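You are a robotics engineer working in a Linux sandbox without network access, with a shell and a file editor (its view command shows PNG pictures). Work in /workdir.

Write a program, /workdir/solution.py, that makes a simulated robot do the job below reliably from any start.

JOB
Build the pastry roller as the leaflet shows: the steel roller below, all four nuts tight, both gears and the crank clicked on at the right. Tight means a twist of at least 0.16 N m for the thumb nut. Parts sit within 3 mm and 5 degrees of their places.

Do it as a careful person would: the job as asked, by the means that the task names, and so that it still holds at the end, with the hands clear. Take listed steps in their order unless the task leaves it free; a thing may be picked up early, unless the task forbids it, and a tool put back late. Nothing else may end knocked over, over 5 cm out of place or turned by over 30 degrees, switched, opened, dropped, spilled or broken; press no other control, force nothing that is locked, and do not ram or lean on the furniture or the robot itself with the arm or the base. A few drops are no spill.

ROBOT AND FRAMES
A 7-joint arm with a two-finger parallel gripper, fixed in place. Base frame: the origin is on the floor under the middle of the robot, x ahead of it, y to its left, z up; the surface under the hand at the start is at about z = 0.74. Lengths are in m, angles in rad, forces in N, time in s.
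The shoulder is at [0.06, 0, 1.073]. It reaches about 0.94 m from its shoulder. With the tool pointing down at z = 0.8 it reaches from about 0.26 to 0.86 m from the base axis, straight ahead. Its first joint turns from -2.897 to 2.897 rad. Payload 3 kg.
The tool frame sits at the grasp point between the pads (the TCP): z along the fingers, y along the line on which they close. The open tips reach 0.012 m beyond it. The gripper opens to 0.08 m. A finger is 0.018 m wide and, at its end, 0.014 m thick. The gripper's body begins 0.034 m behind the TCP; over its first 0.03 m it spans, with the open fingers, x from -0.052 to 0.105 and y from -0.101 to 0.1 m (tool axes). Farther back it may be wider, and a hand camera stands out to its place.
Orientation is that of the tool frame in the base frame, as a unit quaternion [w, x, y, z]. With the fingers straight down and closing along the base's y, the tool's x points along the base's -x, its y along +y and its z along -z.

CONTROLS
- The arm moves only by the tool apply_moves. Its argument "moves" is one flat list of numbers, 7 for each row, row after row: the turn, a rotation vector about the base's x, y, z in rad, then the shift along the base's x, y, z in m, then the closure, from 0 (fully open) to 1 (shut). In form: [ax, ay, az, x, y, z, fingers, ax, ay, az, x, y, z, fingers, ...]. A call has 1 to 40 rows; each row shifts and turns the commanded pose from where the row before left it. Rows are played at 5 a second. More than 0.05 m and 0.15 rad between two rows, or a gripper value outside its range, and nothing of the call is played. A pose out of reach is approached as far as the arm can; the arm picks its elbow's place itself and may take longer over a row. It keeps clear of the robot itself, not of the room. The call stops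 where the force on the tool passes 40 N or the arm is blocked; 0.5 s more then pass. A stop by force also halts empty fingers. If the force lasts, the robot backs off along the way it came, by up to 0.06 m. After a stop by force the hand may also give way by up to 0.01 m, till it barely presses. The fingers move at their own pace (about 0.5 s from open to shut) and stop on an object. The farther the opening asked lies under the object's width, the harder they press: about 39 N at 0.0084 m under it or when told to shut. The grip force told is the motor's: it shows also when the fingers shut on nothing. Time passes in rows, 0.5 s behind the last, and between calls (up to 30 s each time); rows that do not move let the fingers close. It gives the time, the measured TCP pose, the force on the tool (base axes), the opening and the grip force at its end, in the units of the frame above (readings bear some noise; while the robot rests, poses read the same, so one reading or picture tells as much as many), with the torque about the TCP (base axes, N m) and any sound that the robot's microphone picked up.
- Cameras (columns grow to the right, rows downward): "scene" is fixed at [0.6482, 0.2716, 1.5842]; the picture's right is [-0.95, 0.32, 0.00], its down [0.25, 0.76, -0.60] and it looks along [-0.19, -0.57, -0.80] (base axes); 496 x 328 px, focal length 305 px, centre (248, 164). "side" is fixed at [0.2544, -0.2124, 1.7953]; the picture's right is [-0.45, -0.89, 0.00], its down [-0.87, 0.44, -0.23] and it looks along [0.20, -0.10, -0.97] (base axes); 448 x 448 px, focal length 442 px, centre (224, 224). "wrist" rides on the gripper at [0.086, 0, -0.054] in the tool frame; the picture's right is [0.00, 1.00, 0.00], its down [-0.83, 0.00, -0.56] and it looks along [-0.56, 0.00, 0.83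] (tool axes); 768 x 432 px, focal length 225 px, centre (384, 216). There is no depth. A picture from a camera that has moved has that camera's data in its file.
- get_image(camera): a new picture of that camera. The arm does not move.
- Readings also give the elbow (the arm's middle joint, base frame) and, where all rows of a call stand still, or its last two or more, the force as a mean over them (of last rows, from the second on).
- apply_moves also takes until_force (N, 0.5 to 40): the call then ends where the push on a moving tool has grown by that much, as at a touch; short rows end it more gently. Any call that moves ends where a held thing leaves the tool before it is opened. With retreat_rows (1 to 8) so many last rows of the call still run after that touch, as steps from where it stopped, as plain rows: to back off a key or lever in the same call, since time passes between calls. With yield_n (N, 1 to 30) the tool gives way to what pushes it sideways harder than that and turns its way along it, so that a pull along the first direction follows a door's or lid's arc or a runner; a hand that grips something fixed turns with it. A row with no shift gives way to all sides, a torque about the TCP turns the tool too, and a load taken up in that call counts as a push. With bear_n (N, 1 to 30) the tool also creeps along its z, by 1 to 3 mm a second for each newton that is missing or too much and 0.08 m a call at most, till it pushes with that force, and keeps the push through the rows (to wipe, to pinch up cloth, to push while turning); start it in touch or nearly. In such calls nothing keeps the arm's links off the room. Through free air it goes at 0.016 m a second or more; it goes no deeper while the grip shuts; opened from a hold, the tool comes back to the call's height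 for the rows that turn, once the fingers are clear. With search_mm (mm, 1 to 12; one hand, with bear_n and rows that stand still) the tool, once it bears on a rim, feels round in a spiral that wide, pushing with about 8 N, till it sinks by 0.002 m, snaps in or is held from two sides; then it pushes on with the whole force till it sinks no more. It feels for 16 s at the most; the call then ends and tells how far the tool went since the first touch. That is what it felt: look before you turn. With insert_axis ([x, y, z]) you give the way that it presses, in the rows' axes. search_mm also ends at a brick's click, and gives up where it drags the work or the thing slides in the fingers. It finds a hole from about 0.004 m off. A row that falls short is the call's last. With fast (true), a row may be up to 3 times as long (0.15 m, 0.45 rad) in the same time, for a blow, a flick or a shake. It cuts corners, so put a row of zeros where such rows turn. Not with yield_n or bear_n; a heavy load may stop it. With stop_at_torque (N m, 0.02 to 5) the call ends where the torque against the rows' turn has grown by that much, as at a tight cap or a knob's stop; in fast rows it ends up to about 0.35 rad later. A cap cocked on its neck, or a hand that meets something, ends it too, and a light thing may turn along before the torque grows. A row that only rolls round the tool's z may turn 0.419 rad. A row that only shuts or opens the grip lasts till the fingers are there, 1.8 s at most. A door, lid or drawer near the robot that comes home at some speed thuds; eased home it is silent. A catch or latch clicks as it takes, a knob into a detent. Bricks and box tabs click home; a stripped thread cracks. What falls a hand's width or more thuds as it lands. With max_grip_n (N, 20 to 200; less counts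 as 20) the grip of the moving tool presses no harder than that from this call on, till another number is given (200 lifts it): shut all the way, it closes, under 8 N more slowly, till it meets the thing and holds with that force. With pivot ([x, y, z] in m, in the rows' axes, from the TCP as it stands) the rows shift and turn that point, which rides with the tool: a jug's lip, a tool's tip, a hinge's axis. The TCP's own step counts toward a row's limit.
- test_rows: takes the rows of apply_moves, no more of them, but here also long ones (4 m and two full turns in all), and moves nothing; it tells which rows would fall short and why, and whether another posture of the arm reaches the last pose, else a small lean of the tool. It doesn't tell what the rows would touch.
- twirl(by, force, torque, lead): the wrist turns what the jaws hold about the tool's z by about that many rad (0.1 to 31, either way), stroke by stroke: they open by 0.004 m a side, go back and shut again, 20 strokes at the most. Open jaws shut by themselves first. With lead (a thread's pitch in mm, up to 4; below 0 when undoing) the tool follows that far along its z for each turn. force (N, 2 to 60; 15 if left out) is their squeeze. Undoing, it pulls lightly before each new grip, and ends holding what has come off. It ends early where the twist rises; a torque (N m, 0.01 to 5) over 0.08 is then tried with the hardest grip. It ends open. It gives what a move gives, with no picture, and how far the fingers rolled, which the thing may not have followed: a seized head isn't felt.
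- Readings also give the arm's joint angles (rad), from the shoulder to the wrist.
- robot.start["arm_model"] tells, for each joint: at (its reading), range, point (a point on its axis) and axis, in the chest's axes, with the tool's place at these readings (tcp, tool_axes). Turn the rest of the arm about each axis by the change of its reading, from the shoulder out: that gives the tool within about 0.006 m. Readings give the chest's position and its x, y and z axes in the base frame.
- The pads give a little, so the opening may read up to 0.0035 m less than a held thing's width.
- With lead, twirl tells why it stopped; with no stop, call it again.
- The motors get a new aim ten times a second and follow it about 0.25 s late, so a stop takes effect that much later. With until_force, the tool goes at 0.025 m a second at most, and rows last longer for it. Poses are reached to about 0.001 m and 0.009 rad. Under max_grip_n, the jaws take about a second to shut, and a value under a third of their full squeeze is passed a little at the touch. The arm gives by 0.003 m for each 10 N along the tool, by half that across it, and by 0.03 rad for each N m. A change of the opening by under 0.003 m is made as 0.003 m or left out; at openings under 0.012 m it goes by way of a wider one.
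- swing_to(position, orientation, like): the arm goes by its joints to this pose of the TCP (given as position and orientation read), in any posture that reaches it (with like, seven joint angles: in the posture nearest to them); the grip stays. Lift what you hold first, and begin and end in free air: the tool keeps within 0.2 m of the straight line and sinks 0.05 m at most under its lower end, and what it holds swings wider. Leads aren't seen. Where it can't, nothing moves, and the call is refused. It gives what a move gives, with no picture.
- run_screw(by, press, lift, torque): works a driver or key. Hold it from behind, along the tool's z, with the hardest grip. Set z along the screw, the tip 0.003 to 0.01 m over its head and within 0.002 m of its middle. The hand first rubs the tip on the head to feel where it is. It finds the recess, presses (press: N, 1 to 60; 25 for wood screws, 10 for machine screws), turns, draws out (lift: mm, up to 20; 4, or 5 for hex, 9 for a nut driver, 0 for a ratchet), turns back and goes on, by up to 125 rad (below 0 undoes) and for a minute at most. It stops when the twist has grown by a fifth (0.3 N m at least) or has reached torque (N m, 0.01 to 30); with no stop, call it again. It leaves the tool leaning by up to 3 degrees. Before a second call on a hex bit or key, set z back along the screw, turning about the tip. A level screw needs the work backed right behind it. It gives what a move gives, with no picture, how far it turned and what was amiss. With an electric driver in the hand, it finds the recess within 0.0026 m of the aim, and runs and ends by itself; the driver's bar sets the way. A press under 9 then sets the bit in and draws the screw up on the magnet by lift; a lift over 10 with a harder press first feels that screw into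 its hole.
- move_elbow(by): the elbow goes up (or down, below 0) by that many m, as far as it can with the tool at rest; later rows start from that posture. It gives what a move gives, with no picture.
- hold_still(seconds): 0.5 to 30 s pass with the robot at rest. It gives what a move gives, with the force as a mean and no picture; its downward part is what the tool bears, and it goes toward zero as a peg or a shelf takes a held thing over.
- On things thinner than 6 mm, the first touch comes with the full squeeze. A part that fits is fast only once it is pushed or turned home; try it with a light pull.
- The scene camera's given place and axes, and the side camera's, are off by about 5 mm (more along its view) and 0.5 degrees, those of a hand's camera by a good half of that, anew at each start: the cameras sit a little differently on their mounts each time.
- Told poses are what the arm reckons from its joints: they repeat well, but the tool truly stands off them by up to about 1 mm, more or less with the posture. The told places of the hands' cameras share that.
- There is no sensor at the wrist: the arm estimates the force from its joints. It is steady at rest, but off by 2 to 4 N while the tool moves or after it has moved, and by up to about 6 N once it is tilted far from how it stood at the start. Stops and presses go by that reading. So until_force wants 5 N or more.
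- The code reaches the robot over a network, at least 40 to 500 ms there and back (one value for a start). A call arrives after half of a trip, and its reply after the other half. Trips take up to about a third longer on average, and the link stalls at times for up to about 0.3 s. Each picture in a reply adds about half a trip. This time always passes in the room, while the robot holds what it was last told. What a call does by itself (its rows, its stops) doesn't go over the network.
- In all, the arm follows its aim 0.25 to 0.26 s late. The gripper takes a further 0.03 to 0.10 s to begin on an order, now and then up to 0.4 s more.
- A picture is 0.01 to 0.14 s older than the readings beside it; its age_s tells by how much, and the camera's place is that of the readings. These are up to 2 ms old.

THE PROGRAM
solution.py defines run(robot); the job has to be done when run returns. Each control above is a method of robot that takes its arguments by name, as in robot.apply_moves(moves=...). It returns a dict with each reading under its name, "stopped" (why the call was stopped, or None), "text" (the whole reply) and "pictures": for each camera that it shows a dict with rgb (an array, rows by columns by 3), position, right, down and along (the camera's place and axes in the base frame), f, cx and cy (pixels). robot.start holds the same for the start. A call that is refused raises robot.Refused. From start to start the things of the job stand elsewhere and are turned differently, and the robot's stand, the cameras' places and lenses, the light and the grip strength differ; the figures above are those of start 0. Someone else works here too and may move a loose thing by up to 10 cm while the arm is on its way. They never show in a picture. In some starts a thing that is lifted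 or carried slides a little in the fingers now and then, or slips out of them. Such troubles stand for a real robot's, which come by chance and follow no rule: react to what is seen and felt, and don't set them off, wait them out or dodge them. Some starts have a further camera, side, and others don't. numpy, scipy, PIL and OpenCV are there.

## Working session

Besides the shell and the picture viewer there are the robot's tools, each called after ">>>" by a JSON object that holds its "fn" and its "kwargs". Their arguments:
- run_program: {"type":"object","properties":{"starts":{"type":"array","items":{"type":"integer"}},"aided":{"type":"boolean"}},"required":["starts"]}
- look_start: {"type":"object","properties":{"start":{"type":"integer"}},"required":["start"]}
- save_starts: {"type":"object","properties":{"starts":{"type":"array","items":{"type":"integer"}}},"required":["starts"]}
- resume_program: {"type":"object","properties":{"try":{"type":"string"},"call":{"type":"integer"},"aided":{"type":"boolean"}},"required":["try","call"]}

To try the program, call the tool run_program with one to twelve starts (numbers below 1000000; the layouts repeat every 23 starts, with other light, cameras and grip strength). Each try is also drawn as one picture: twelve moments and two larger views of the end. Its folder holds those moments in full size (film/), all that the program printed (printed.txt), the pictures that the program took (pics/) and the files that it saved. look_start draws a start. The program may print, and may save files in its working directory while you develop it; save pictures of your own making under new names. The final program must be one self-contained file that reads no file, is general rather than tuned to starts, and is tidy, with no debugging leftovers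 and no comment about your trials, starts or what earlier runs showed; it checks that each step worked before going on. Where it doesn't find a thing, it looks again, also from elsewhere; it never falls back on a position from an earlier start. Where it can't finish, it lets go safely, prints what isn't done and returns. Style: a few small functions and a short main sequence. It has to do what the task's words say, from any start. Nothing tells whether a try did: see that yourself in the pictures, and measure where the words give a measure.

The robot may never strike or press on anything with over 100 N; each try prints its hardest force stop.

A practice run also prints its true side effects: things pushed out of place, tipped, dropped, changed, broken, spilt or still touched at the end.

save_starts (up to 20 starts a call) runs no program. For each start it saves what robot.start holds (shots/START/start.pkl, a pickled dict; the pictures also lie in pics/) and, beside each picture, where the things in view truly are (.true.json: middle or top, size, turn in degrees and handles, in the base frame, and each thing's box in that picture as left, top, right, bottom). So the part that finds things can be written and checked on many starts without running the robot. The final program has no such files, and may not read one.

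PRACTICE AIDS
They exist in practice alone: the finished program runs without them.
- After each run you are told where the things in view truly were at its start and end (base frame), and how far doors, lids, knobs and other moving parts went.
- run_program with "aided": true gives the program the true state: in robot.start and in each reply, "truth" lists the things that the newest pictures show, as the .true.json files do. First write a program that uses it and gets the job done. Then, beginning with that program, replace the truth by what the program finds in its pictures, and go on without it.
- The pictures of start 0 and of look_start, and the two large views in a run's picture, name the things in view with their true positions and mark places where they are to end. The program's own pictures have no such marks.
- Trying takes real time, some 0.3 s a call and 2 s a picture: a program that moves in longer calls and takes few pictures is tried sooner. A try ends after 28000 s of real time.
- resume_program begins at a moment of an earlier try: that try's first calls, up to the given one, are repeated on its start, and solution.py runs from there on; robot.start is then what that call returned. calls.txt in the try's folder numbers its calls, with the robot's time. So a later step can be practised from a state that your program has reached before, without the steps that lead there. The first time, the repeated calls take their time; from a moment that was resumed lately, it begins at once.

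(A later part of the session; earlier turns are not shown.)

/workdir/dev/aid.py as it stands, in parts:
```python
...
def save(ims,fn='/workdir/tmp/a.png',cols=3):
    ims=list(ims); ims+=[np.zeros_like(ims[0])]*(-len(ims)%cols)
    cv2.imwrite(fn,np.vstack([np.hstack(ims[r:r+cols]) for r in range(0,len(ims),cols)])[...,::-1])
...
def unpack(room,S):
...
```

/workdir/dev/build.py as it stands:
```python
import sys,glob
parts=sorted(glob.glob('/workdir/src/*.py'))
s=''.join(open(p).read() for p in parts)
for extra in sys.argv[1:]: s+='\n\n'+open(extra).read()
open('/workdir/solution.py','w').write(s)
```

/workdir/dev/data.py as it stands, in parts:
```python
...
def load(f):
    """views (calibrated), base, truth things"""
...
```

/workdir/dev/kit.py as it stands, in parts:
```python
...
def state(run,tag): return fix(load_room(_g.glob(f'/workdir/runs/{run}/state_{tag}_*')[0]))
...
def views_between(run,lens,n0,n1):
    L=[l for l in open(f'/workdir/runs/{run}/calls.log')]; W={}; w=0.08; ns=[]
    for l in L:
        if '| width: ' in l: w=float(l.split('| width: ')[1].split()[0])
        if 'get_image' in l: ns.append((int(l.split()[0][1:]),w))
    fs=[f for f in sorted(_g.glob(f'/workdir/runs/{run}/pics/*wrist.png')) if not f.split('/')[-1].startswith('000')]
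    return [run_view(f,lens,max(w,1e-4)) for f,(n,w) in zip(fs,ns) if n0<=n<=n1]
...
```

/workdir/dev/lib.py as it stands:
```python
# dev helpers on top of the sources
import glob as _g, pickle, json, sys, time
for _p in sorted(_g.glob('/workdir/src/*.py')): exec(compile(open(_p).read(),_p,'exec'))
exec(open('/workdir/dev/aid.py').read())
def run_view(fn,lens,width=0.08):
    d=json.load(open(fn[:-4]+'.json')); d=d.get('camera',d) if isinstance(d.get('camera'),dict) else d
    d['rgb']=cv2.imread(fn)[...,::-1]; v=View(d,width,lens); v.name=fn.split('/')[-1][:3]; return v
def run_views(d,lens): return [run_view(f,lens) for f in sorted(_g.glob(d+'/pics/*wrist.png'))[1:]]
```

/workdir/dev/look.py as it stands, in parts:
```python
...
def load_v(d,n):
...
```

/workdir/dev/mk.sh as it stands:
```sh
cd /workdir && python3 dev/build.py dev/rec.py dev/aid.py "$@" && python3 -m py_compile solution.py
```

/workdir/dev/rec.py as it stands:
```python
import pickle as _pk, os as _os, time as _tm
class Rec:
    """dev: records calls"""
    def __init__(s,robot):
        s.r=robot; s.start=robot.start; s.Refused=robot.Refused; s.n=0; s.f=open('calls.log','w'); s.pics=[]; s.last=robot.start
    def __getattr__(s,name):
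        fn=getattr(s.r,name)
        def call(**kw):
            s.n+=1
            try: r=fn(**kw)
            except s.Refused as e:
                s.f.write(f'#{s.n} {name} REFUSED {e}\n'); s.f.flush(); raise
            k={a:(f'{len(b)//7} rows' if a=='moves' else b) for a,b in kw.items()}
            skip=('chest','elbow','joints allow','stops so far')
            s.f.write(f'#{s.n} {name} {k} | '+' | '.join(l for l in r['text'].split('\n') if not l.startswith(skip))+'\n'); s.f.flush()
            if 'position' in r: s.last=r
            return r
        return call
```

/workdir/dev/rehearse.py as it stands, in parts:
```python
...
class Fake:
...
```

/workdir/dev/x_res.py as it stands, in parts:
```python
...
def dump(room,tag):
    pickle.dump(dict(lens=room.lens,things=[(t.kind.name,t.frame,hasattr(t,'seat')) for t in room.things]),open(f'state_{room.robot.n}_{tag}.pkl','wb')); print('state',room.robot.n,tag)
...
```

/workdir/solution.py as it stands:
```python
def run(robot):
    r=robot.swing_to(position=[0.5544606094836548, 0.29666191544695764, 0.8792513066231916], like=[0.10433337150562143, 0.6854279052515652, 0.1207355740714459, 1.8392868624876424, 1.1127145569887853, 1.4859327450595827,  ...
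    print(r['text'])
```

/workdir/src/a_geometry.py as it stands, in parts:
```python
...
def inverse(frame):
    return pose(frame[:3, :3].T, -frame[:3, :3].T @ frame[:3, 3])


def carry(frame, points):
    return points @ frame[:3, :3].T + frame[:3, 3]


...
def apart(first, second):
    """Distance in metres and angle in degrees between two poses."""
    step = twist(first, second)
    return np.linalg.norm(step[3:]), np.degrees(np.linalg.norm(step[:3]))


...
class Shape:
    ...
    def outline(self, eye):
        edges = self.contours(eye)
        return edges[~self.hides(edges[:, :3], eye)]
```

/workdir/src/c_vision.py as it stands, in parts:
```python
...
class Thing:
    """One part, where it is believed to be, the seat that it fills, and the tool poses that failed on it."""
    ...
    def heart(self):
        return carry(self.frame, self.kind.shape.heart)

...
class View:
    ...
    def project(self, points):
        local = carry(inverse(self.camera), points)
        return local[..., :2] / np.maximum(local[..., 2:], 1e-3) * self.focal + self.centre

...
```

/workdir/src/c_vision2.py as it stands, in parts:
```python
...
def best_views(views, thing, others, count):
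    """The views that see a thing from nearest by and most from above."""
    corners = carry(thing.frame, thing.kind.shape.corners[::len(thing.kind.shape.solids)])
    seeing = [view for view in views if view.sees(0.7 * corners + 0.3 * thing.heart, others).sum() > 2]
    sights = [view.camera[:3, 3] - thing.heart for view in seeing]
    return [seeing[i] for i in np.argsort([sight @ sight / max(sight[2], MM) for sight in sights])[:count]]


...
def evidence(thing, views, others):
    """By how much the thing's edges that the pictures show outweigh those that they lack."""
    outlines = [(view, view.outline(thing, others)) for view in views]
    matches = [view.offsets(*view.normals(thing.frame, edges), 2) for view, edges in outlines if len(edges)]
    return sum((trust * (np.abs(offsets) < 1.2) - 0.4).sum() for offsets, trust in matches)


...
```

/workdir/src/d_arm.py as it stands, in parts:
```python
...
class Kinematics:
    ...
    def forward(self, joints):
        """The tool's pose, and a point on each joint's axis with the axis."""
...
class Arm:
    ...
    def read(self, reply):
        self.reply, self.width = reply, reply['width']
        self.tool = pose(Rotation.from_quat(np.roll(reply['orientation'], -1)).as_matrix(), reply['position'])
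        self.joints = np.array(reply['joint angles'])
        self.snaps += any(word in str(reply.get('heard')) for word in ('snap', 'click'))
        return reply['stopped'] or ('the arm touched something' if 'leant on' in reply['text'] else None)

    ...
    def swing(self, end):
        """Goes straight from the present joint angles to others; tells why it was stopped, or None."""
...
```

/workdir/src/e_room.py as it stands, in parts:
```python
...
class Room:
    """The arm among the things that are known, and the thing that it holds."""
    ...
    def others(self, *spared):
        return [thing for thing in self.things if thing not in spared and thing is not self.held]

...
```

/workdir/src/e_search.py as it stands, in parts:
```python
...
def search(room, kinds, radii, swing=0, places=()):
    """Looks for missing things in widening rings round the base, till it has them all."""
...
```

View /workdir/runs/034_start16/film.png

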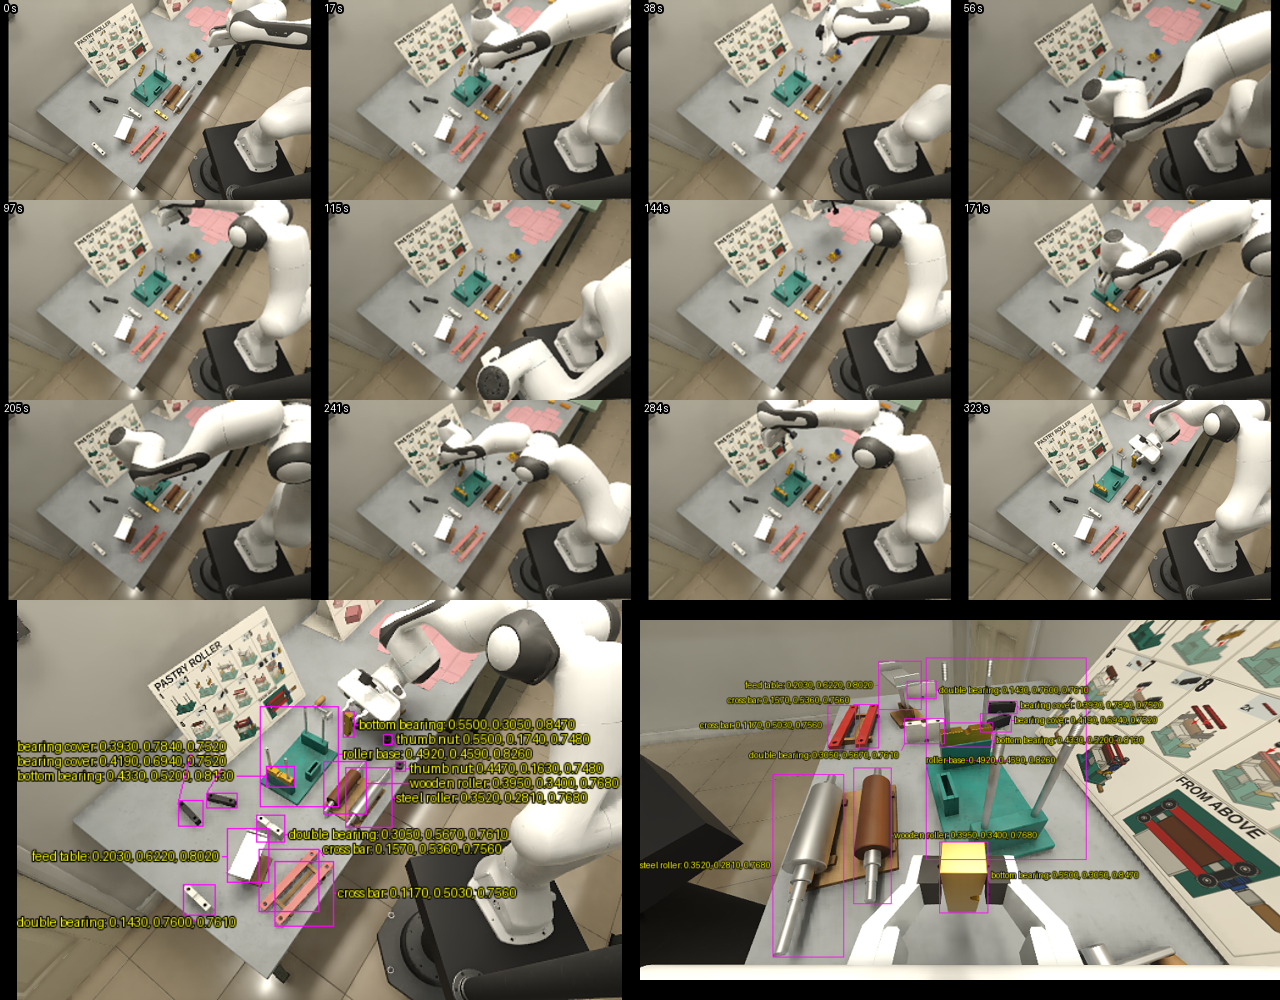

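```bash
cd /workdir; ls runs/034_start16 runs/034_start16/film; cat runs/034_start16/calls.txt | tail -3
```

```text
runs/034_start16:
calls.txt
film
film.png
printed.txt
solution.py

runs/034_start16/film:
00_0s.png
01_17s.png
02_38s.png
03_56s.png
04_97s.png
05_115s.png
06_144s.png
07_171s.png
08_205s.png
09_241s.png
10_284s.png
11_323s.png
180 315.3 s get_image
181 317.1 s apply_moves
182 322.5 s swing_to
```

```bash
cd /workdir; cat > tmp/t51.py <<'E'
exec(open('/workdir/dev/kit.py').read())
import glob,re,ast
room=state('033_start16',0); m=room.arm.model
R=[]
for f in sorted(glob.glob('runs/03[03]*/calls.log')+glob.glob('runs/029*/calls.log')):
    q=None;t=None; pics=0
    for l in open(f):
        mm=re.search(r'joint angles: (\[[^\]]*\])',l)
        if not mm: pics+=1; continue
        q1=np.array(ast.literal_eval(mm.group(1))); t1=float(re.search(r'\| t: ([\d.]+)',l).group(1))
        if 'swing_to' in l and q is not None and 'stopped' not in l and "'like'" in l:
            like=np.array(ast.literal_eval(re.search(r"'like': (\[[^\]]*\])",l).group(1)))
            P=[m.forward(x)[0] for x in np.linspace(q,like,9)]
            L=sum(apart(a,b)[0] for a,b in zip(P,P[1:])); A=np.radians(sum(apart(a,b)[1] for a,b in zip(P,P[1:])))
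            dip=min(P[0][2,3],P[-1][2,3])-min(p[2,3] for p in P)
            R.append((f[5:-10],l.split()[0],q,like,t1-t,L,A,dip))
        q,t=q1,t1
pickle.dump(R,open('tmp/swings.pkl','wb'))
E
python3 tmp/t51.py; cat > tmp/t52.py <<'E'
import pickle,numpy as np
from scipy.optimize import least_squares
np.set_printoptions(precision=2,suppress=True,linewidth=200)
R=pickle.load(open('tmp/swings.pkl','rb')); runs=sorted({r[0] for r in R}); ri=np.array([runs.index(r[0]) for r in R])
dq=np.array([np.abs(r[3]-r[2]) for r in R]); dt=np.array([r[4] for r in R]); L=np.array([r[5] for r in R]); A=np.array([r[6] for r in R]); dip=np.array([r[7] for r in R])
def pred(p): return np.max([dq.max(1)*p[0],L*p[1],A*p[2]],0)+p[3:][ri]
s=least_squares(lambda p:pred(p)-dt,np.r_[1.2,3,1.2,np.ones(len(runs))],loss='soft_l1',f_scale=0.1); print(s.x[:3]); res=dt-pred(s.x); print(np.percentile(res,[1,10,50,90,99,100]))
for i in np.argsort(-res)[:16]: print(R[i][:2],R[i][2],R[i][3]-R[i][2],np.round([dt[i],res[i],L[i],A[i],dip[i]*100],2))
print('dips')
for i in np.argsort(-dip)[:12]: print(R[i][:2],R[i][2],R[i][3]-R[i][2],np.round([dt[i],res[i],L[i],A[i],dip[i]*100],2))
E
python3 tmp/t52.py; grep -h "swing_to REFUSED" runs/0[23]*/calls.log | cut -d' ' -f2- | sort | uniq -c
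```

```text
[ 1.3   3.21 -0.67]
[-0.53 -0.13 -0.01  0.22  0.77  0.96]
('033_start21', '#372') [ 1.3   0.33  0.04  2.27 -0.2   0.61 -0.78] [-0.16  0.42 -0.02 -0.74  0.17  0.25  0.39] [2.8  0.96 0.21 0.72 0.  ]
('033_start21', '#69') [ 1.25 -0.05 -0.15  2.27 -0.01  1.25 -0.  ] [-0.84  0.    0.19 -0.    0.01  0.    0.  ] [2.9  0.92 0.29 0.66 0.  ]
('033_start20', '#31') [ 0.55 -0.53  0.03  2.62  0.37  0.81 -0.99] [ 0.38  0.62 -0.02 -0.71 -0.18  0.37  0.5 ] [2.7  0.91 0.23 0.39 0.  ]
('029_start10', '#68') [-1.01  0.05 -0.06  2.15  0.    1.28 -0.01] [ 0.04  0.34  0.03 -0.49  0.    0.09  0.  ] [2.7  0.91 0.14 0.1  0.  ]
('033_start20', '#32') [ 0.83  0.09  0.12  1.92  0.17  1.18 -0.49] [ 0.48  0.62 -0.12 -0.71 -0.17  0.38  0.49] [2.7  0.91 0.25 0.42 0.  ]
('033_start17', '#267') [ 0.1   0.59  0.08  1.51  0.06  0.98 -1.42] [ 0.32  0.4  -0.03 -0.64  0.13  0.16  0.37] [2.6  0.89 0.26 0.21 0.  ]
('030_start2', '#31') [-0.05 -0.83  0.01  2.81  0.34  0.94 -1.02] [ 0.44  0.64 -0.01 -0.59 -0.17  0.22  0.51] [2.9  0.88 0.21 0.4  0.  ]
('033_start19', '#46') [ 1.03 -0.13  0.05  2.42  0.    1.19 -0.  ] [-0.61 -0.01 -0.05  0.01 -0.   -0.01  0.  ] [2.8  0.87 0.26 0.66 0.  ]
('033_start19', '#77') [-0.07  0.17  0.09  1.94 -0.01  1.37  0.01] [ 0.23  0.37 -0.09 -0.49  0.01  0.13 -0.01] [2.6  0.87 0.14 0.14 0.  ]
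('033_start18', '#432') [ 0.84  0.24  0.07  2.09 -0.01  0.81 -1.08] [ 0.26  0.32 -0.03 -0.5   0.08  0.07  0.23] [2.4  0.86 0.21 0.14 0.  ]
('029_start7', '#3') [ 0.98 -0.17  0.    2.19  0.    1.12  0.98] [-0.3   0.63  0.02 -0.55  0.07 -0.06  0.28] [2.6  0.85 0.26 0.6  0.  ]
('033_start16', '#32') [ 0.9   0.18  0.07  1.87  0.18  1.07 -0.48] [ 0.4   0.5  -0.07 -0.58 -0.18  0.3   0.48] [2.7  0.85 0.23 0.34 0.  ]
('030_start2', '#65') [ 0.92 -0.26  0.06  2.5   0.01  1.24 -0.01] [-0.66 -0.   -0.03  0.   -0.01 -0.    0.01] [2.9  0.85 0.25 0.69 0.  ]
('030_start14', '#418') [ 1.12  0.71  0.1   1.12  0.13  1.81 -2.75] [-0.34  0.26 -0.09 -0.35 -0.12  0.64  2.76] [5.5  0.84 0.29 3.2  0.69]
('029_start0', '#829') [ 0.27 -0.1   0.06  2.33  0.01  1.25 -0.01] [-0.68 -0.   -0.02  0.   -0.   -0.    0.  ] [2.7  0.84 0.29 0.7  0.  ]
('029_start0', '#830') [-0.36 -0.1  -0.01  2.33  0.01  1.25 -0.  ] [-0.73 -0.    0.03  0.   -0.   -0.    0.  ] [2.7  0.83 0.3  0.7  0.  ]
dips
('030_start14', '#343') [ 1.59  0.8  -0.06  1.63 -1.37  1.32 -0.75] [-0.54 -0.26  0.24  0.38  2.09 -1.18  2.48] [4.4  0.11 0.28 4.64 7.51]
('033_start17', '#297') [ 0.08  0.41  0.17  2.1   0.3   0.51 -1.22] [ 0.5   0.36 -0.29 -0.41 -1.67  0.78  0.49] [ 3.   -0.05  0.19  1.86  5.64]
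('033_start18', '#366') [ 1.13  0.3   0.17  2.12  0.31  0.63 -1.32] [ 0.6   0.5  -0.26 -0.6  -1.21  1.15  0.63] [2.9  0.46 0.16 1.75 5.54]
('030_start4', '#242') [ 1.39  0.91 -0.08  1.34 -1.16  1.55 -0.87] [-0.44 -0.45  0.1   0.58  1.19 -1.06  0.76] [2.7  0.25 0.14 2.18 5.54]
('030_start14', '#336') [ 1.18  0.64  0.03  1.71  0.19  0.57 -0.6 ] [ 0.37  0.16 -0.15 -0.09 -1.6   0.68 -0.16] [3.2  0.05 0.16 2.09 5.45]
('033_start2', '#229') [ 0.94  0.36 -0.42  2.07  0.59  0.66 -1.36] [-0.03  0.6   0.31 -0.86 -1.33  1.34  0.66] [3.3  0.39 0.16 1.75 5.19]
('033_start20', '#505') [ 1.22  0.56 -0.08  1.85 -0.01  0.47  0.18] [ 0.39  0.05 -0.03  0.1  -1.42  0.8  -0.79] [3.3  0.58 0.18 2.49 5.15]
('033_start20', '#774') [-0.09  0.46  0.48  2.09 -0.04  0.46 -0.77] [ 0.23  0.4  -0.38 -0.61  0.89  1.32  1.43] [3.4  0.67 0.14 2.3  4.7 ]
('033_start18', '#335') [ 1.6   0.97 -0.04  1.06 -0.48  2.04 -0.54] [-0.25 -0.43  0.11  0.69  1.17 -0.82  0.6 ] [ 2.3  -0.1   0.16  1.57  3.32]
('030_start4', '#182') [ 1.    0.58 -0.07  2.06 -1.29  1.4  -0.53] [ 0.06  0.06  0.06 -0.33  1.3  -0.63 -0.11] [ 2.5  -0.09  0.33  1.48  3.25]
('029_start3', '#346') [-0.04  0.55 -0.1   1.95 -1.43  1.21 -0.7 ] [-0.44 -0.04  0.09 -0.19  1.44 -0.34 -1.36] [3.   0.04 0.12 1.43 3.13]
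('033_start22', '#182') [ 1.9   0.62  0.04  1.7  -0.65  1.38 -0.61] [-0.41 -0.13  0.14  0.31  1.96 -0.81 -1.51] [3.6  0.12 0.22 1.9  2.9 ]
     70 swing_to REFUSED it found no way there; nothing moved
```

```bash
cd /workdir; cat > tmp/x.py <<'E'
def run(robot):
    S=_pk.load(open(__import__('glob').glob('/workdir/runs/033_start16/state_0_*')[0],'rb')); robot.start={**S['start'],**robot.start}; arm=Arm(robot); arm.opening=0
    a=arm.joints; b=np.array([0.10433337150562143, 0.6854279052515652, 0.1207355740714459, 1.8392868624876424, 1.1127145569887853, 1.4859327450595827, 0.6101894148052915])
    for q in np.linspace(a,b,3)[1:]:
        t=arm.reply['t']; s=arm.swing(q); print(s,round(arm.reply['t']-t,1),arm.joints-q,arm.reply['force'])
E
sh dev/mk.sh tmp/x.py
```

```text
(no output)
```

>>> {"fn": "resume_program", "kwargs": {"try": "033_start16", "call": 181, "aided": true}}

```text
start 16: the program ran to its end; ended at 323 s after 2 calls; force stops 0; side effects: pr low2 is still touched; picture: runs/035_start16/film.png
truly, at the start (base frame, m): roller base middle [0.461, 0.454, 0.826], turned -49.0 degrees; bottom bearing middle [0.278, 0.43, 0.751], turned 132.0 degrees; bottom bearing middle [0.599, 0.495, 0.751], turned 64.0 degrees; double bearing middle [0.305, 0.567, 0.761], turned -47.0 degrees; double bearing middle [0.143, 0.76, 0.761], turned 130.0 degrees; bearing cover middle [0.419, 0.694, 0.752], turned -25.0 degrees; bearing cover middle [0.393, 0.784, 0.752], turned 125.0 degrees; steel roller middle [0.352, 0.281, 0.768], turned -136.0 degrees; wooden roller middle [0.395, 0.34, 0.768], turned -136.0 degrees; feed table middle [0.203, 0.622, 0.802], turned -28.0 degrees; cross bar middle [0.117, 0.503, 0.756], turned -51.0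 degrees; cross bar middle [0.157, 0.536, 0.756], turned -51.0 degrees; yellow gear middle [0.649, 0.154, 0.768], turned -149.0 degrees; blue gear middle [0.676, 0.11, 0.768], turned -149.0 degrees; thumb nut middle [0.447, 0.163, 0.748], turned 143.0 degrees; thumb nut middle [0.55, 0.174, 0.748], turned 126.0 degrees
truly, at the end (base frame, m): roller base middle [0.461, 0.454, 0.826], turned -49.0 degrees; bottom bearing middle [0.408, 0.521, 0.813], turned 130.0 degrees; bottom bearing middle [0.55, 0.306, 0.847], turned -60.0 degrees; double bearing middle [0.305, 0.567, 0.761], turned -47.0 degrees; double bearing middle [0.143, 0.76, 0.761], turned 130.0 degrees; bearing cover middle [0.419, 0.694, 0.752], turned -25.0 degrees; bearing cover middle [0.393, 0.784, 0.752], turned 125.0 degrees; steel roller middle [0.352, 0.281, 0.768], turned -136.0 degrees; wooden roller middle [0.395, 0.34, 0.768], turned -136.0 degrees; feed table middle [0.203, 0.622, 0.802], turned -28.0 degrees; cross bar middle [0.117, 0.503, 0.756], turned -51.0 degrees; cross bar middle [0.157, 0.536, 0.756], turned -51.0 degrees; yellow gear middle [0.649, 0.154, 0.768], turned -149.0 degrees; blue gear middle [0.676, 0.11, 0.768], turned -149.0 degrees; thumb nut middle [0.447, 0.163, 0.748], turned 143.0 degrees; thumb nut middle [0.55, 0.174, 0.748], turned 126.0 degrees
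None 2.9 [-0.02  0.    0.02 -0.   -0.01 -0.    0.01] [0.9, -0.1, -2.5]
None 2.8 [-0.01  0.01  0.01 -0.   -0.   -0.    0.  ] [-0.3, -2.5, -0.1]
```

```bash
cd /workdir; for s in 17 19 21; do echo == $s; grep -vE ' (sight|base|went|inspect|TRUE|again|relook|grip) ' runs/033_start$s/log.txt | cut -c1-130 | grep -v 'SEAT' | grep -v 'True' ; done
```

```text
== 17
#79 missing [] 
#110 DROP bottom bearing 0.7 [-25. 23. 215.] 0.0 
#111 TROUBLE the bottom bearing slipped out [8]
#136 adopt bottom bearing 0.53 [73. 15. 75.] [-1. -0.  0.3] [11]
#136 doubted double bearing 
#136 adopt double bearing 0.74 [66. 18. 75.] [-1. -0. 0.] [12]
#136 plan bottom bearing False 6.6 [76. 58. 58. -8. 15. 0.] 
#141 TROUBLE the bottom bearing lies the other way round [13]
#142 plan bottom bearing False 6.6 [-62. -80. 80.  8. 15.  0.] 
#163 adopt bottom bearing 0.78 [72. 15. 75.] [0. 0. 1.] [15]
#193 DROP steel roller 0.02 [ -73. -211. 180.] 0.0 
#194 TROUBLE the steel roller slipped out [23]
#206 adopt steel roller 0.86 [45. -3. 77.] [-0. -0. -1.] [24]
#227 plan wooden roller False 2.2 [180.  0.  0.  0.  0.  0.] 
#287 plan double bearing False 3.8 [76. 58. 58. -8. 15. 0.] 
#350 TROUBLE the bearing cover is not as it was [59]
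#362 adopt bearing cover 0.84 [79. 25. 75.] [0. 0. 1.] [60]
#393 DROP bearing cover 0.65 [-64. 30. 220.] 0.0 
#394 TROUBLE the bearing cover slipped out [68]
#419 adopt bearing cover 0.81 [67. 12. 75.] [0. 0. 1.] [71]
#450 DROP cross bar 0.08 [-324. -117. 209.] 0.0 
#451 TROUBLE the cross bar slipped out [79]
#463 adopt cross bar 0.72 [51. 23. 76.] [ 0. -0. 1.] [80]
#493 DROP cross bar 0.22 [-271. -111. 214.] 0.0 
#494 TROUBLE the cross bar slipped out [88]
#506 adopt cross bar 0.82 [46. 24. 76.] [ 0. -0. 1.] [89]
#536 DROP thumb nut 0.71 [-49. -37. 210.] 0.0 
#537 TROUBLE the thumb nut slipped out [97]
#562 adopt thumb nut 0.49 [63. 3. 76.] [-1. -0. -0.] [100]
#629 TROUBLE the thumb nut cannot be gripped [122]
#629 GAVE UP the thumb nut cannot be gripped 
== 19
#92 adopt cross bar 0.72 [-2. 52. 76.] [-0. -0. 1.] [1]
#104 adopt double bearing 0.74 [17. 61. 76.] [0. 0. 1.] [2]
#104 missing [] 
#179 plan wooden roller False 3.0 [178.  0. 23.  0.  0.  0.] 
#205 DROP feed table 0.54 [-112.  22. 323.] 0.0 
#206 TROUBLE the feed table slipped out [25]
#218 adopt feed table 0.72 [18. 59. 78.] [ 0.3 -0.9 0.4] [26]
#218 doubted double bearing 
#218 adopt double bearing 0.72 [12. 61. 76.] [0. 0. 1.] [27]
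#227 TROUBLE the feed table does not sit well in the hand [29]
#266 DROP double bearing 0.18 [-213. -18. 186.] 0.0 
#267 TROUBLE the double bearing slipped out [38]
#292 adopt double bearing 0.72 [12. 61. 76.] [ 0. -0. 1.] [41]
#381 TROUBLE the bearing cover slipped out [62]
#406 adopt bearing cover 0.69 [ 8. 61. 75.] [0. 0. 1.] [65]
#436 DROP bearing cover 0.84 [ 85. 13. 219.] 0.0 
#437 TROUBLE the bearing cover slipped out [73]
#462 adopt bearing cover 0.81 [31. 42. 80.] [-0.2 1.  0. ] [76]
#463 TROUBLE the bearing cover cannot be gripped [77]
#463 GAVE UP the bearing cover cannot be gripped 
== 21
#94 adopt thumb nut 0.7 [54. 13. 75.] [ 0.1 -0.  1. ] [1]
#106 adopt steel roller 0.6 [25. 39. 77.] [ 0. 0. -1.] [2]
#119 adopt double bearing 0.71 [46. 62. 76.] [-0. 0. 1.] [3]
#132 adopt yellow gear 0.63 [59. 21. 77.] [0. 0. 1.] [4]
#144 adopt bearing cover 0.53 [17. 67. 75.] [-0. 0. 1.] [5]
#157 adopt crank 0.53 [71. 32. 76.] [0.1 1. 0. ] [6]
#170 adopt bottom bearing 0.65 [ 7. 74. 75.] [0. 0. 1.] [7]
#183 adopt thumb nut 0.77 [42. 21. 75.] [-0. 0. 1.] [8]
#195 adopt wooden roller 0.66 [30. 44. 77.] [ 0. -0. -1.] [9]
#208 adopt double bearing 0.71 [35. 74. 76.] [ 0. -0. 1.] [10]
#208 missing ['bearing cover'] 
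#229 adopt bottom bearing 0.68 [ 2. 77. 75.] [0. 0. 1.] [12]
#260 DROP bottom bearing 0.87 [ 83. -1. 218.] 0.0 
#261 TROUBLE the bottom bearing slipped out [20]
#286 adopt bottom bearing 0.71 [52. 44. 77.] [0.1 0. 1. ] [23]
#317 DROP steel roller 0.38 [ -72. -126. 229.] 0.0 
#318 TROUBLE the steel roller slipped out [31]
#330 adopt steel roller 0.49 [28. 41. 77.] [ 0. 0. -1.] [32]
#330 doubted double bearing 
#335 shoved [0.5 0.5 0.6] [2.2, -2.2, 2.0] None 
#349 adopt double bearing 0.7 [46. 62. 76.] [-0. -0. 1.] [33]
#362 adopt steel roller 0.5 [22. 47. 77.] [0.1 0. 1. ] [34]
#362 plan steel roller False 8.7 [ 90.  0.  0. -48.  3.  0.] 
#382 TROUBLE the steel roller is not as it was [37]
#394 adopt steel roller 0.6 [34. 60. 76.] [-0.1 0. -1. ] [38]
#436 DROP feed table 0.32 [-226.  64. 303.] 0.0 
#437 TROUBLE the feed table slipped out [47]
#449 adopt bearing cover 0.58 [33. 69. 75.] [0. 0. 1.] [48]
#566 adopt feed table 0.64 [113. 37. 81.] [ 0.9 -0.3 -0.2] [49]
#567 TROUBLE the feed table cannot be gripped [50]
#567 GAVE UP the feed table cannot be gripped 
```

```bash
cd /workdir; python3 dev/look.py 033_start17:100 033_start19:76 033_start19:75 033_start21:49 033_start21:47 033_start21:48
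```

```text
(no output)
```

View /workdir/tmp/a.png

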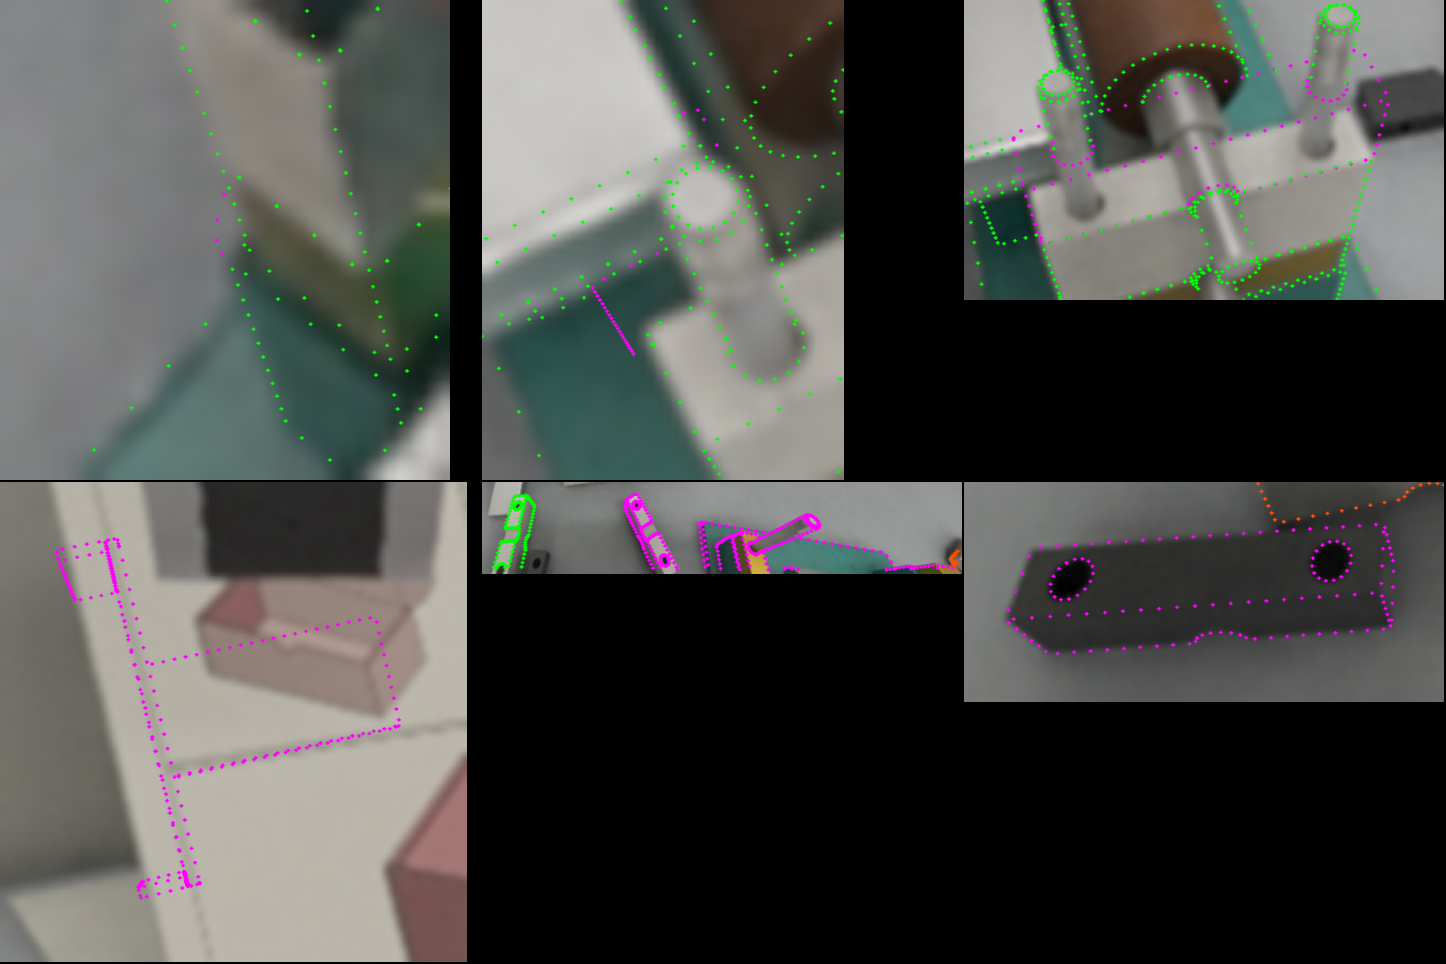

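View /workdir/runs/033_start21/film.png

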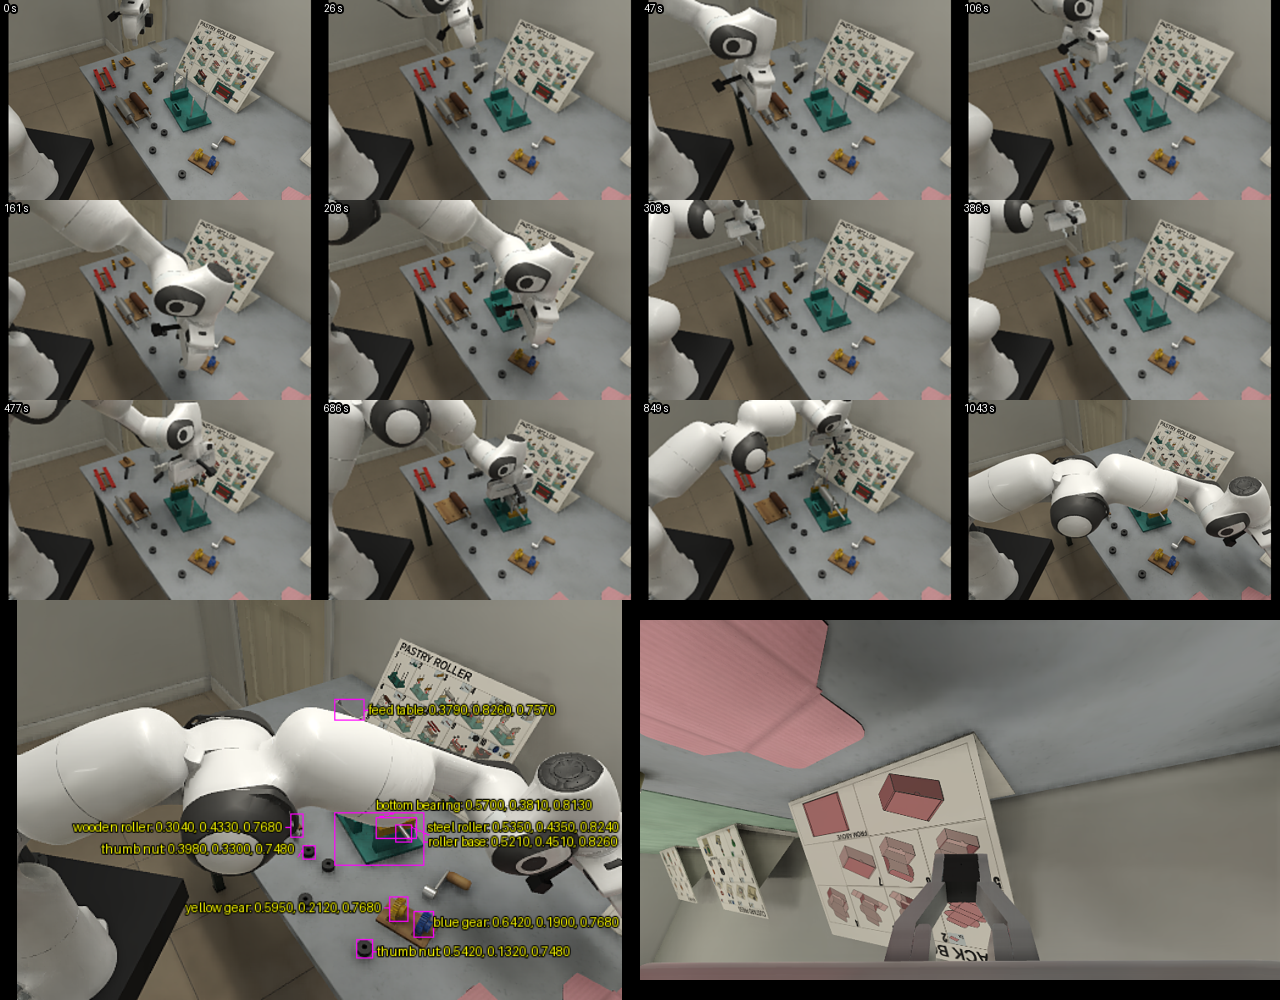

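```bash
cd /workdir; cat > tmp/t53.py <<'E'
exec(open('/workdir/dev/kit.py').read())
run,vn,n0,n1=sys.argv[1],int(sys.argv[2]),int(sys.argv[3]),int(sys.argv[4])
room,v,ex=load_v('/workdir/runs/'+run,vn)
V=views_between(run,room.lens,n0,n1)[:12]
ims=[]
for v in V:
    im=(255*(np.clip(v.image,0,255)/255.)**0.75).astype(np.uint8).copy()
    if len(sys.argv)>5:
        p=v.project(np.array([[float(x) for x in sys.argv[5:8]]]))[0]; cv2.circle(im,tuple(np.clip(p,-99,999).astype(int)),28,(255,0,255),1)
    ims.append(cv2.resize(im[::-1,::-1][:,60:708],None,fx=0.75,fy=0.75,interpolation=cv2.INTER_AREA))
save(ims,cols=3)
E
python3 tmp/t53.py 033_start21 47 438 475 0.379 0.826 0.757
```

```text
(no output)
```

View /workdir/tmp/a.png

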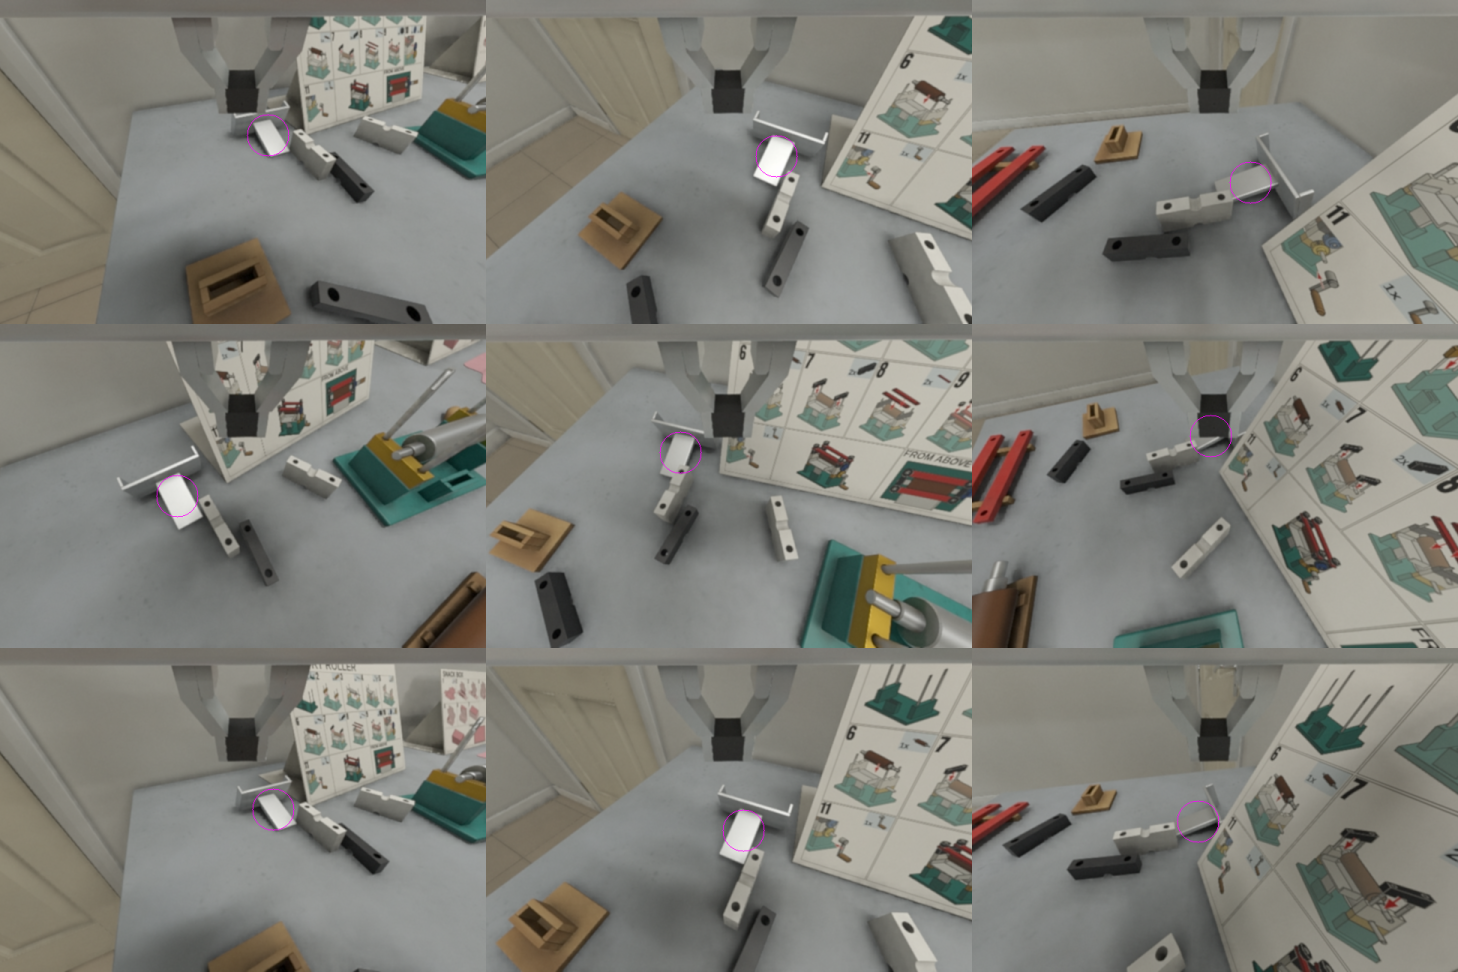

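```bash
cd /workdir; cat > tmp/t54.py <<'E'
exec(open('/workdir/dev/kit.py').read())
import re
out=[]
for run in sorted(_g.glob('runs/033_*')+_g.glob('runs/030_*')):
    for l in open(run+'/log.txt'):
        if ' adopt ' in l:
            n=int(l.split()[0][1:]); vn=int(re.findall(r'\[(\d+)\]\s*$',l)[0]); room,v,ex=load_v('/workdir/'+run,vn); th=ex[0]
            V=views_between(run[5:],room.lens,n-16,n)[-3:]; O=room.others(); B=best_views(V,th,O,3)
            vis=[len(w.outline(th,O)) for w in B]; full=[len(th.kind.shape.outline(carry(inverse(th.frame),w.camera[:3,3]))) for w in V]
            ev=evidence(th,B,O)
            merit=float(re.search(r' (0\.\d+|1\.0) ',l).group(1))
            out.append((sum(vis)/sum(full),f'{run[5:]}:{vn} {th.kind.name} m={merit} vis={vis} full={full} ev={ev:.0f} {th.heart.round(2)}'))
for f,s in sorted(out): print(round(f,2),s)
E
OMP_NUM_THREADS=1 timeout 550 python3 tmp/t54.py > tmp/o54.txt; wc -l tmp/o54.txt; head -22 tmp/o54.txt; echo; sort -t= -k2 -n tmp/o54.txt | head -24
```

```text
0 tmp/o54.txt
Traceback (most recent call last):
  File "/workdir/tmp/t54.py", line 7, in <module>
    n=int(l.split()[0][1:]); vn=int(re.findall(r'\[(\d+)\]\s*$',l)[0]); room,v,ex=load_v('/workdir/'+run,vn); th=ex[0]
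                                                                                  ~~~~~~^^^^^^^^^^^^^^^^^^^^
  File "<string>", line 11, in load_v
AttributeError: 'NoneType' object has no attribute 'tool'
```

```bash
cd /workdir; sed -i "s/+_g.glob('runs\/030_\*')//" tmp/t54.py; python3 - <<'E'
s=open('/workdir/tmp/t54.py').read()
s=s.replace("room,v,ex=load_v('/workdir/'+run,vn); th=ex[0]","D=pickle.load(open(f'{run}/v{vn}.pkl','rb')); room=Room(Fake(D['state']['start'])); unpack(room,D['state']); th=Thing(ALLK[D['extra'][0][0]],D['extra'][0][1])")
open('/workdir/tmp/t54.py','w').write(s)
E
OMP_NUM_THREADS=1 timeout 550 python3 tmp/t54.py > tmp/o54.txt; wc -l tmp/o54.txt; head -16 tmp/o54.txt; echo; sort -t= -k2 -n tmp/o54.txt | head -24
```

```text
101 tmp/o54.txt
0.0 033_start19:76 bearing cover m=0.81 vis=[] full=[130, 131, 88] ev=0 [0.31 0.42 0.8 ]
0.0 033_start22:25 bottom bearing m=0.65 vis=[] full=[148, 148, 148] ev=0 [0.31 0.67 0.75]
0.0 033_start22:5 bottom bearing m=0.73 vis=[] full=[130, 137, 130] ev=0 [0.07 0.57 0.75]
0.0 033_start2:157 yellow gear m=0.82 vis=[] full=[117, 117, 116] ev=0 [ 0.47 -0.06  0.75]
0.0 033_start2:174 crank m=0.73 vis=[] full=[170, 170, 170] ev=0 [ 0.56 -0.09  0.75]
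0.0 033_start2:48 feed table m=0.75 vis=[] full=[269, 270, 276] ev=0 [0.37 0.57 0.79]
0.0 033_start2:60 double bearing m=0.48 vis=[] full=[166, 166, 164] ev=0 [0.28 0.57 0.79]
0.0 033_start2:81 wooden roller m=0.69 vis=[] full=[208, 244, 244] ev=0 [0.66 0.28 0.76]
0.12 033_start22:26 double bearing m=0.72 vis=[60] full=[164, 164, 164] ev=-19 [0.23 0.7  0.75]
0.16 033_start22:6 bearing cover m=0.84 vis=[61] full=[130, 130, 130] ev=-17 [0.03 0.53 0.75]
0.16 033_start2:35 bottom bearing m=0.72 vis=[62] full=[130, 130, 130] ev=-20 [0.59 0.34 0.78]
0.2 033_start2:51 bearing cover m=0.49 vis=[72] full=[121, 121, 121] ev=0 [0.32 0.4  0.75]
0.24 033_start2:26 bottom bearing m=0.74 vis=[106] full=[148, 148, 147] ev=-26 [0.68 0.35 0.75]
0.26 033_start2:12 bottom bearing m=0.67 vis=[52, 52] full=[130, 136, 134] ev=-38 [0.58 0.34 0.75]
0.27 033_start2:14 bottom bearing m=0.74 vis=[115] full=[132, 147, 147] ev=-44 [0.68 0.35 0.75]
0.35 033_start17:100 thumb nut m=0.49 vis=[61, 31] full=[76, 95, 95] ev=28 [0.63 0.03 0.76]

0.0 033_start2:60 double bearing m=0.48 vis=[] full=[166, 166, 164] ev=0 [0.28 0.57 0.79]
0.2 033_start2:51 bearing cover m=0.49 vis=[72] full=[121, 121, 121] ev=0 [0.32 0.4  0.75]
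0.35 033_start17:100 thumb nut m=0.49 vis=[61, 31] full=[76, 95, 95] ev=28 [0.63 0.03 0.76]
0.56 033_start18:16 bottom bearing m=0.49 vis=[110, 110] full=[130, 130, 130] ev=115 [0.13 0.53 0.75]
0.93 033_start21:32 steel roller m=0.49 vis=[173, 246, 219] full=[197, 246, 244] ev=123 [0.28 0.41 0.77]
0.94 033_start21:34 steel roller m=0.5 vis=[210, 196, 255] full=[199, 258, 248] ev=165 [0.22 0.47 0.77]
0.9 033_start17:11 bottom bearing m=0.53 vis=[148, 135, 90] full=[148, 135, 132] ev=150 [0.73 0.15 0.75]
1.0 033_start21:5 bearing cover m=0.53 vis=[121, 130, 130] full=[121, 130, 130] ev=123 [0.17 0.67 0.75]
1.0 033_start21:6 crank m=0.53 vis=[156, 163, 168] full=[163, 168, 156] ev=149 [0.71 0.32 0.76]
0.78 033_start18:33 bearing cover m=0.56 vis=[96, 101, 101] full=[120, 130, 130] ev=116 [0.09 0.55 0.75]
0.38 033_start22:37 bearing cover m=0.57 vis=[130, 20] full=[130, 130, 130] ev=62 [-0.02  0.51  0.75]
0.95 033_start21:48 bearing cover m=0.58 vis=[130, 130, 110] full=[130, 130, 130] ev=146 [0.33 0.69 0.75]
1.0 033_start18:66 double bearing m=0.58 vis=[152, 167, 151] full=[152, 167, 151] ev=203 [0.26 0.49 0.76]
0.86 033_start18:17 cross bar m=0.59 vis=[114, 120, 73] full=[118, 120, 118] ev=-76 [0.01 0.49 0.76]
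0.95 033_start18:26 cross bar m=0.59 vis=[107, 118, 120] full=[125, 118, 120] ev=-103 [0.01 0.49 0.76]
1.0 033_start18:10 double bearing m=0.59 vis=[150, 166, 166] full=[166, 166, 150] ev=222 [0.28 0.65 0.76]
0.98 033_start21:2 steel roller m=0.6 vis=[181, 243, 191] full=[195, 191, 243] ev=187 [0.25 0.39 0.77]
1.0 033_start21:38 steel roller m=0.6 vis=[200, 199, 252] full=[199, 252, 200] ev=199 [0.34 0.6  0.76]
1.0 033_start18:6 bearing cover m=0.61 vis=[131, 120, 130] full=[131, 130, 120] ev=156 [0.16 0.58 0.75]
1.0 033_start18:9 bearing cover m=0.61 vis=[130, 130, 102] full=[130, 102, 130] ev=150 [0.26 0.72 0.75]
1.0 033_start18:11 cross bar m=0.63 vis=[118, 120, 118] full=[118, 118, 120] ev=174 [0.08 0.55 0.76]
1.0 033_start21:4 yellow gear m=0.63 vis=[98, 110, 99] full=[98, 99, 110] ev=94 [0.59 0.21 0.77]
0.62 033_start21:49 feed table m=0.64 vis=[200, 284] full=[249, 218, 308] ev=43 [1.13 0.37 0.81]
0.0 033_start22:25 bottom bearing m=0.65 vis=[] full=[148, 148, 148] ev=0 [0.31 0.67 0.75]
```

```bash
cd /workdir; for r in runs/033_*; do echo $r $(grep -c get_image $r/calls.log) $(ls $r/pics/*wrist.png | wc -l); done; ls runs/033_start22/pics | head -20 | tr '\n' ' '; du -sh runs; df -h /workdir | tail -1; cat dev/rehearse.py | head -40
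```

```text
runs/033_start16 61 62
runs/033_start17 185 186
runs/033_start18 230 231
runs/033_start19 129 130
runs/033_start2 371 372
runs/033_start20 268 269
runs/033_start21 141 142
runs/033_start22 224 225
000_scene.json 000_scene.png 000_side.json 000_side.png 000_wrist.json 000_wrist.png 006_wrist.json 006_wrist.png 010_wrist.json 010_wrist.png 015_wrist.json 015_wrist.png 019_wrist.json 019_wrist.png 024_wrist.json 024_wrist.png 029_wrist.json 029_wrist.png 034_wrist.json 034_wrist.png 3.7G	runs
/dev/vda        252G  5.3G   76G   7% /
exec(open('/workdir/dev/lib.py').read())
class Fake:
    def __init__(s,st): s.start=st
def truth_room(s):
    st=pickle.load(open(f'/workdir/shots/{s}/start.pkl','rb')); room=Room(Fake(st)); T={}
    for f in _g.glob(f'/workdir/shots/{s}/pics/*.true.json'):
        for t in json.load(open(f))['things']: T[(t['name'],tuple(t['centre']))]=t
    return room
def rehearse(room,name):
    out=[]; t0=time.time()
    for seat in SEATS:
        if not room.loose(seat.kind): out.append(f'{seat.kind.name[:5]}:MISSING'); continue
        for k in range(5):
            plan=plan_step(room,seat)
            if not plan: out.append(f'{seat.kind.name[:5]}:NONE'); th=room.loose(seat.kind)[0]; th.frame=goal_at(room,seat).frames[0]; th.seat=seat; room.merge(th); break
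            plan.thing.frame=shift(0*Z)@plan.place.tool@inverse(plan.hold.frame)
            if plan.goal.seat:
                plan.thing.seat=seat; room.merge(plan.thing); out.append(f'{plan.cost:.1f}'); break
            out.append(f'[{plan.thing.kind.name[:5]} {plan.cost:.1f}]')
    print(name,' '.join(out),f'{time.time()-t0:.0f}s',flush=True)
def load_room(fn):
    S=pickle.load(open(fn,'rb')); room=Room(Fake(S['start'])); unpack(room,S); return room
if __name__=='__main__':
    for fn in sys.argv[1:]: rehearse(load_room(fn),fn.split('/')[1][4:])
```

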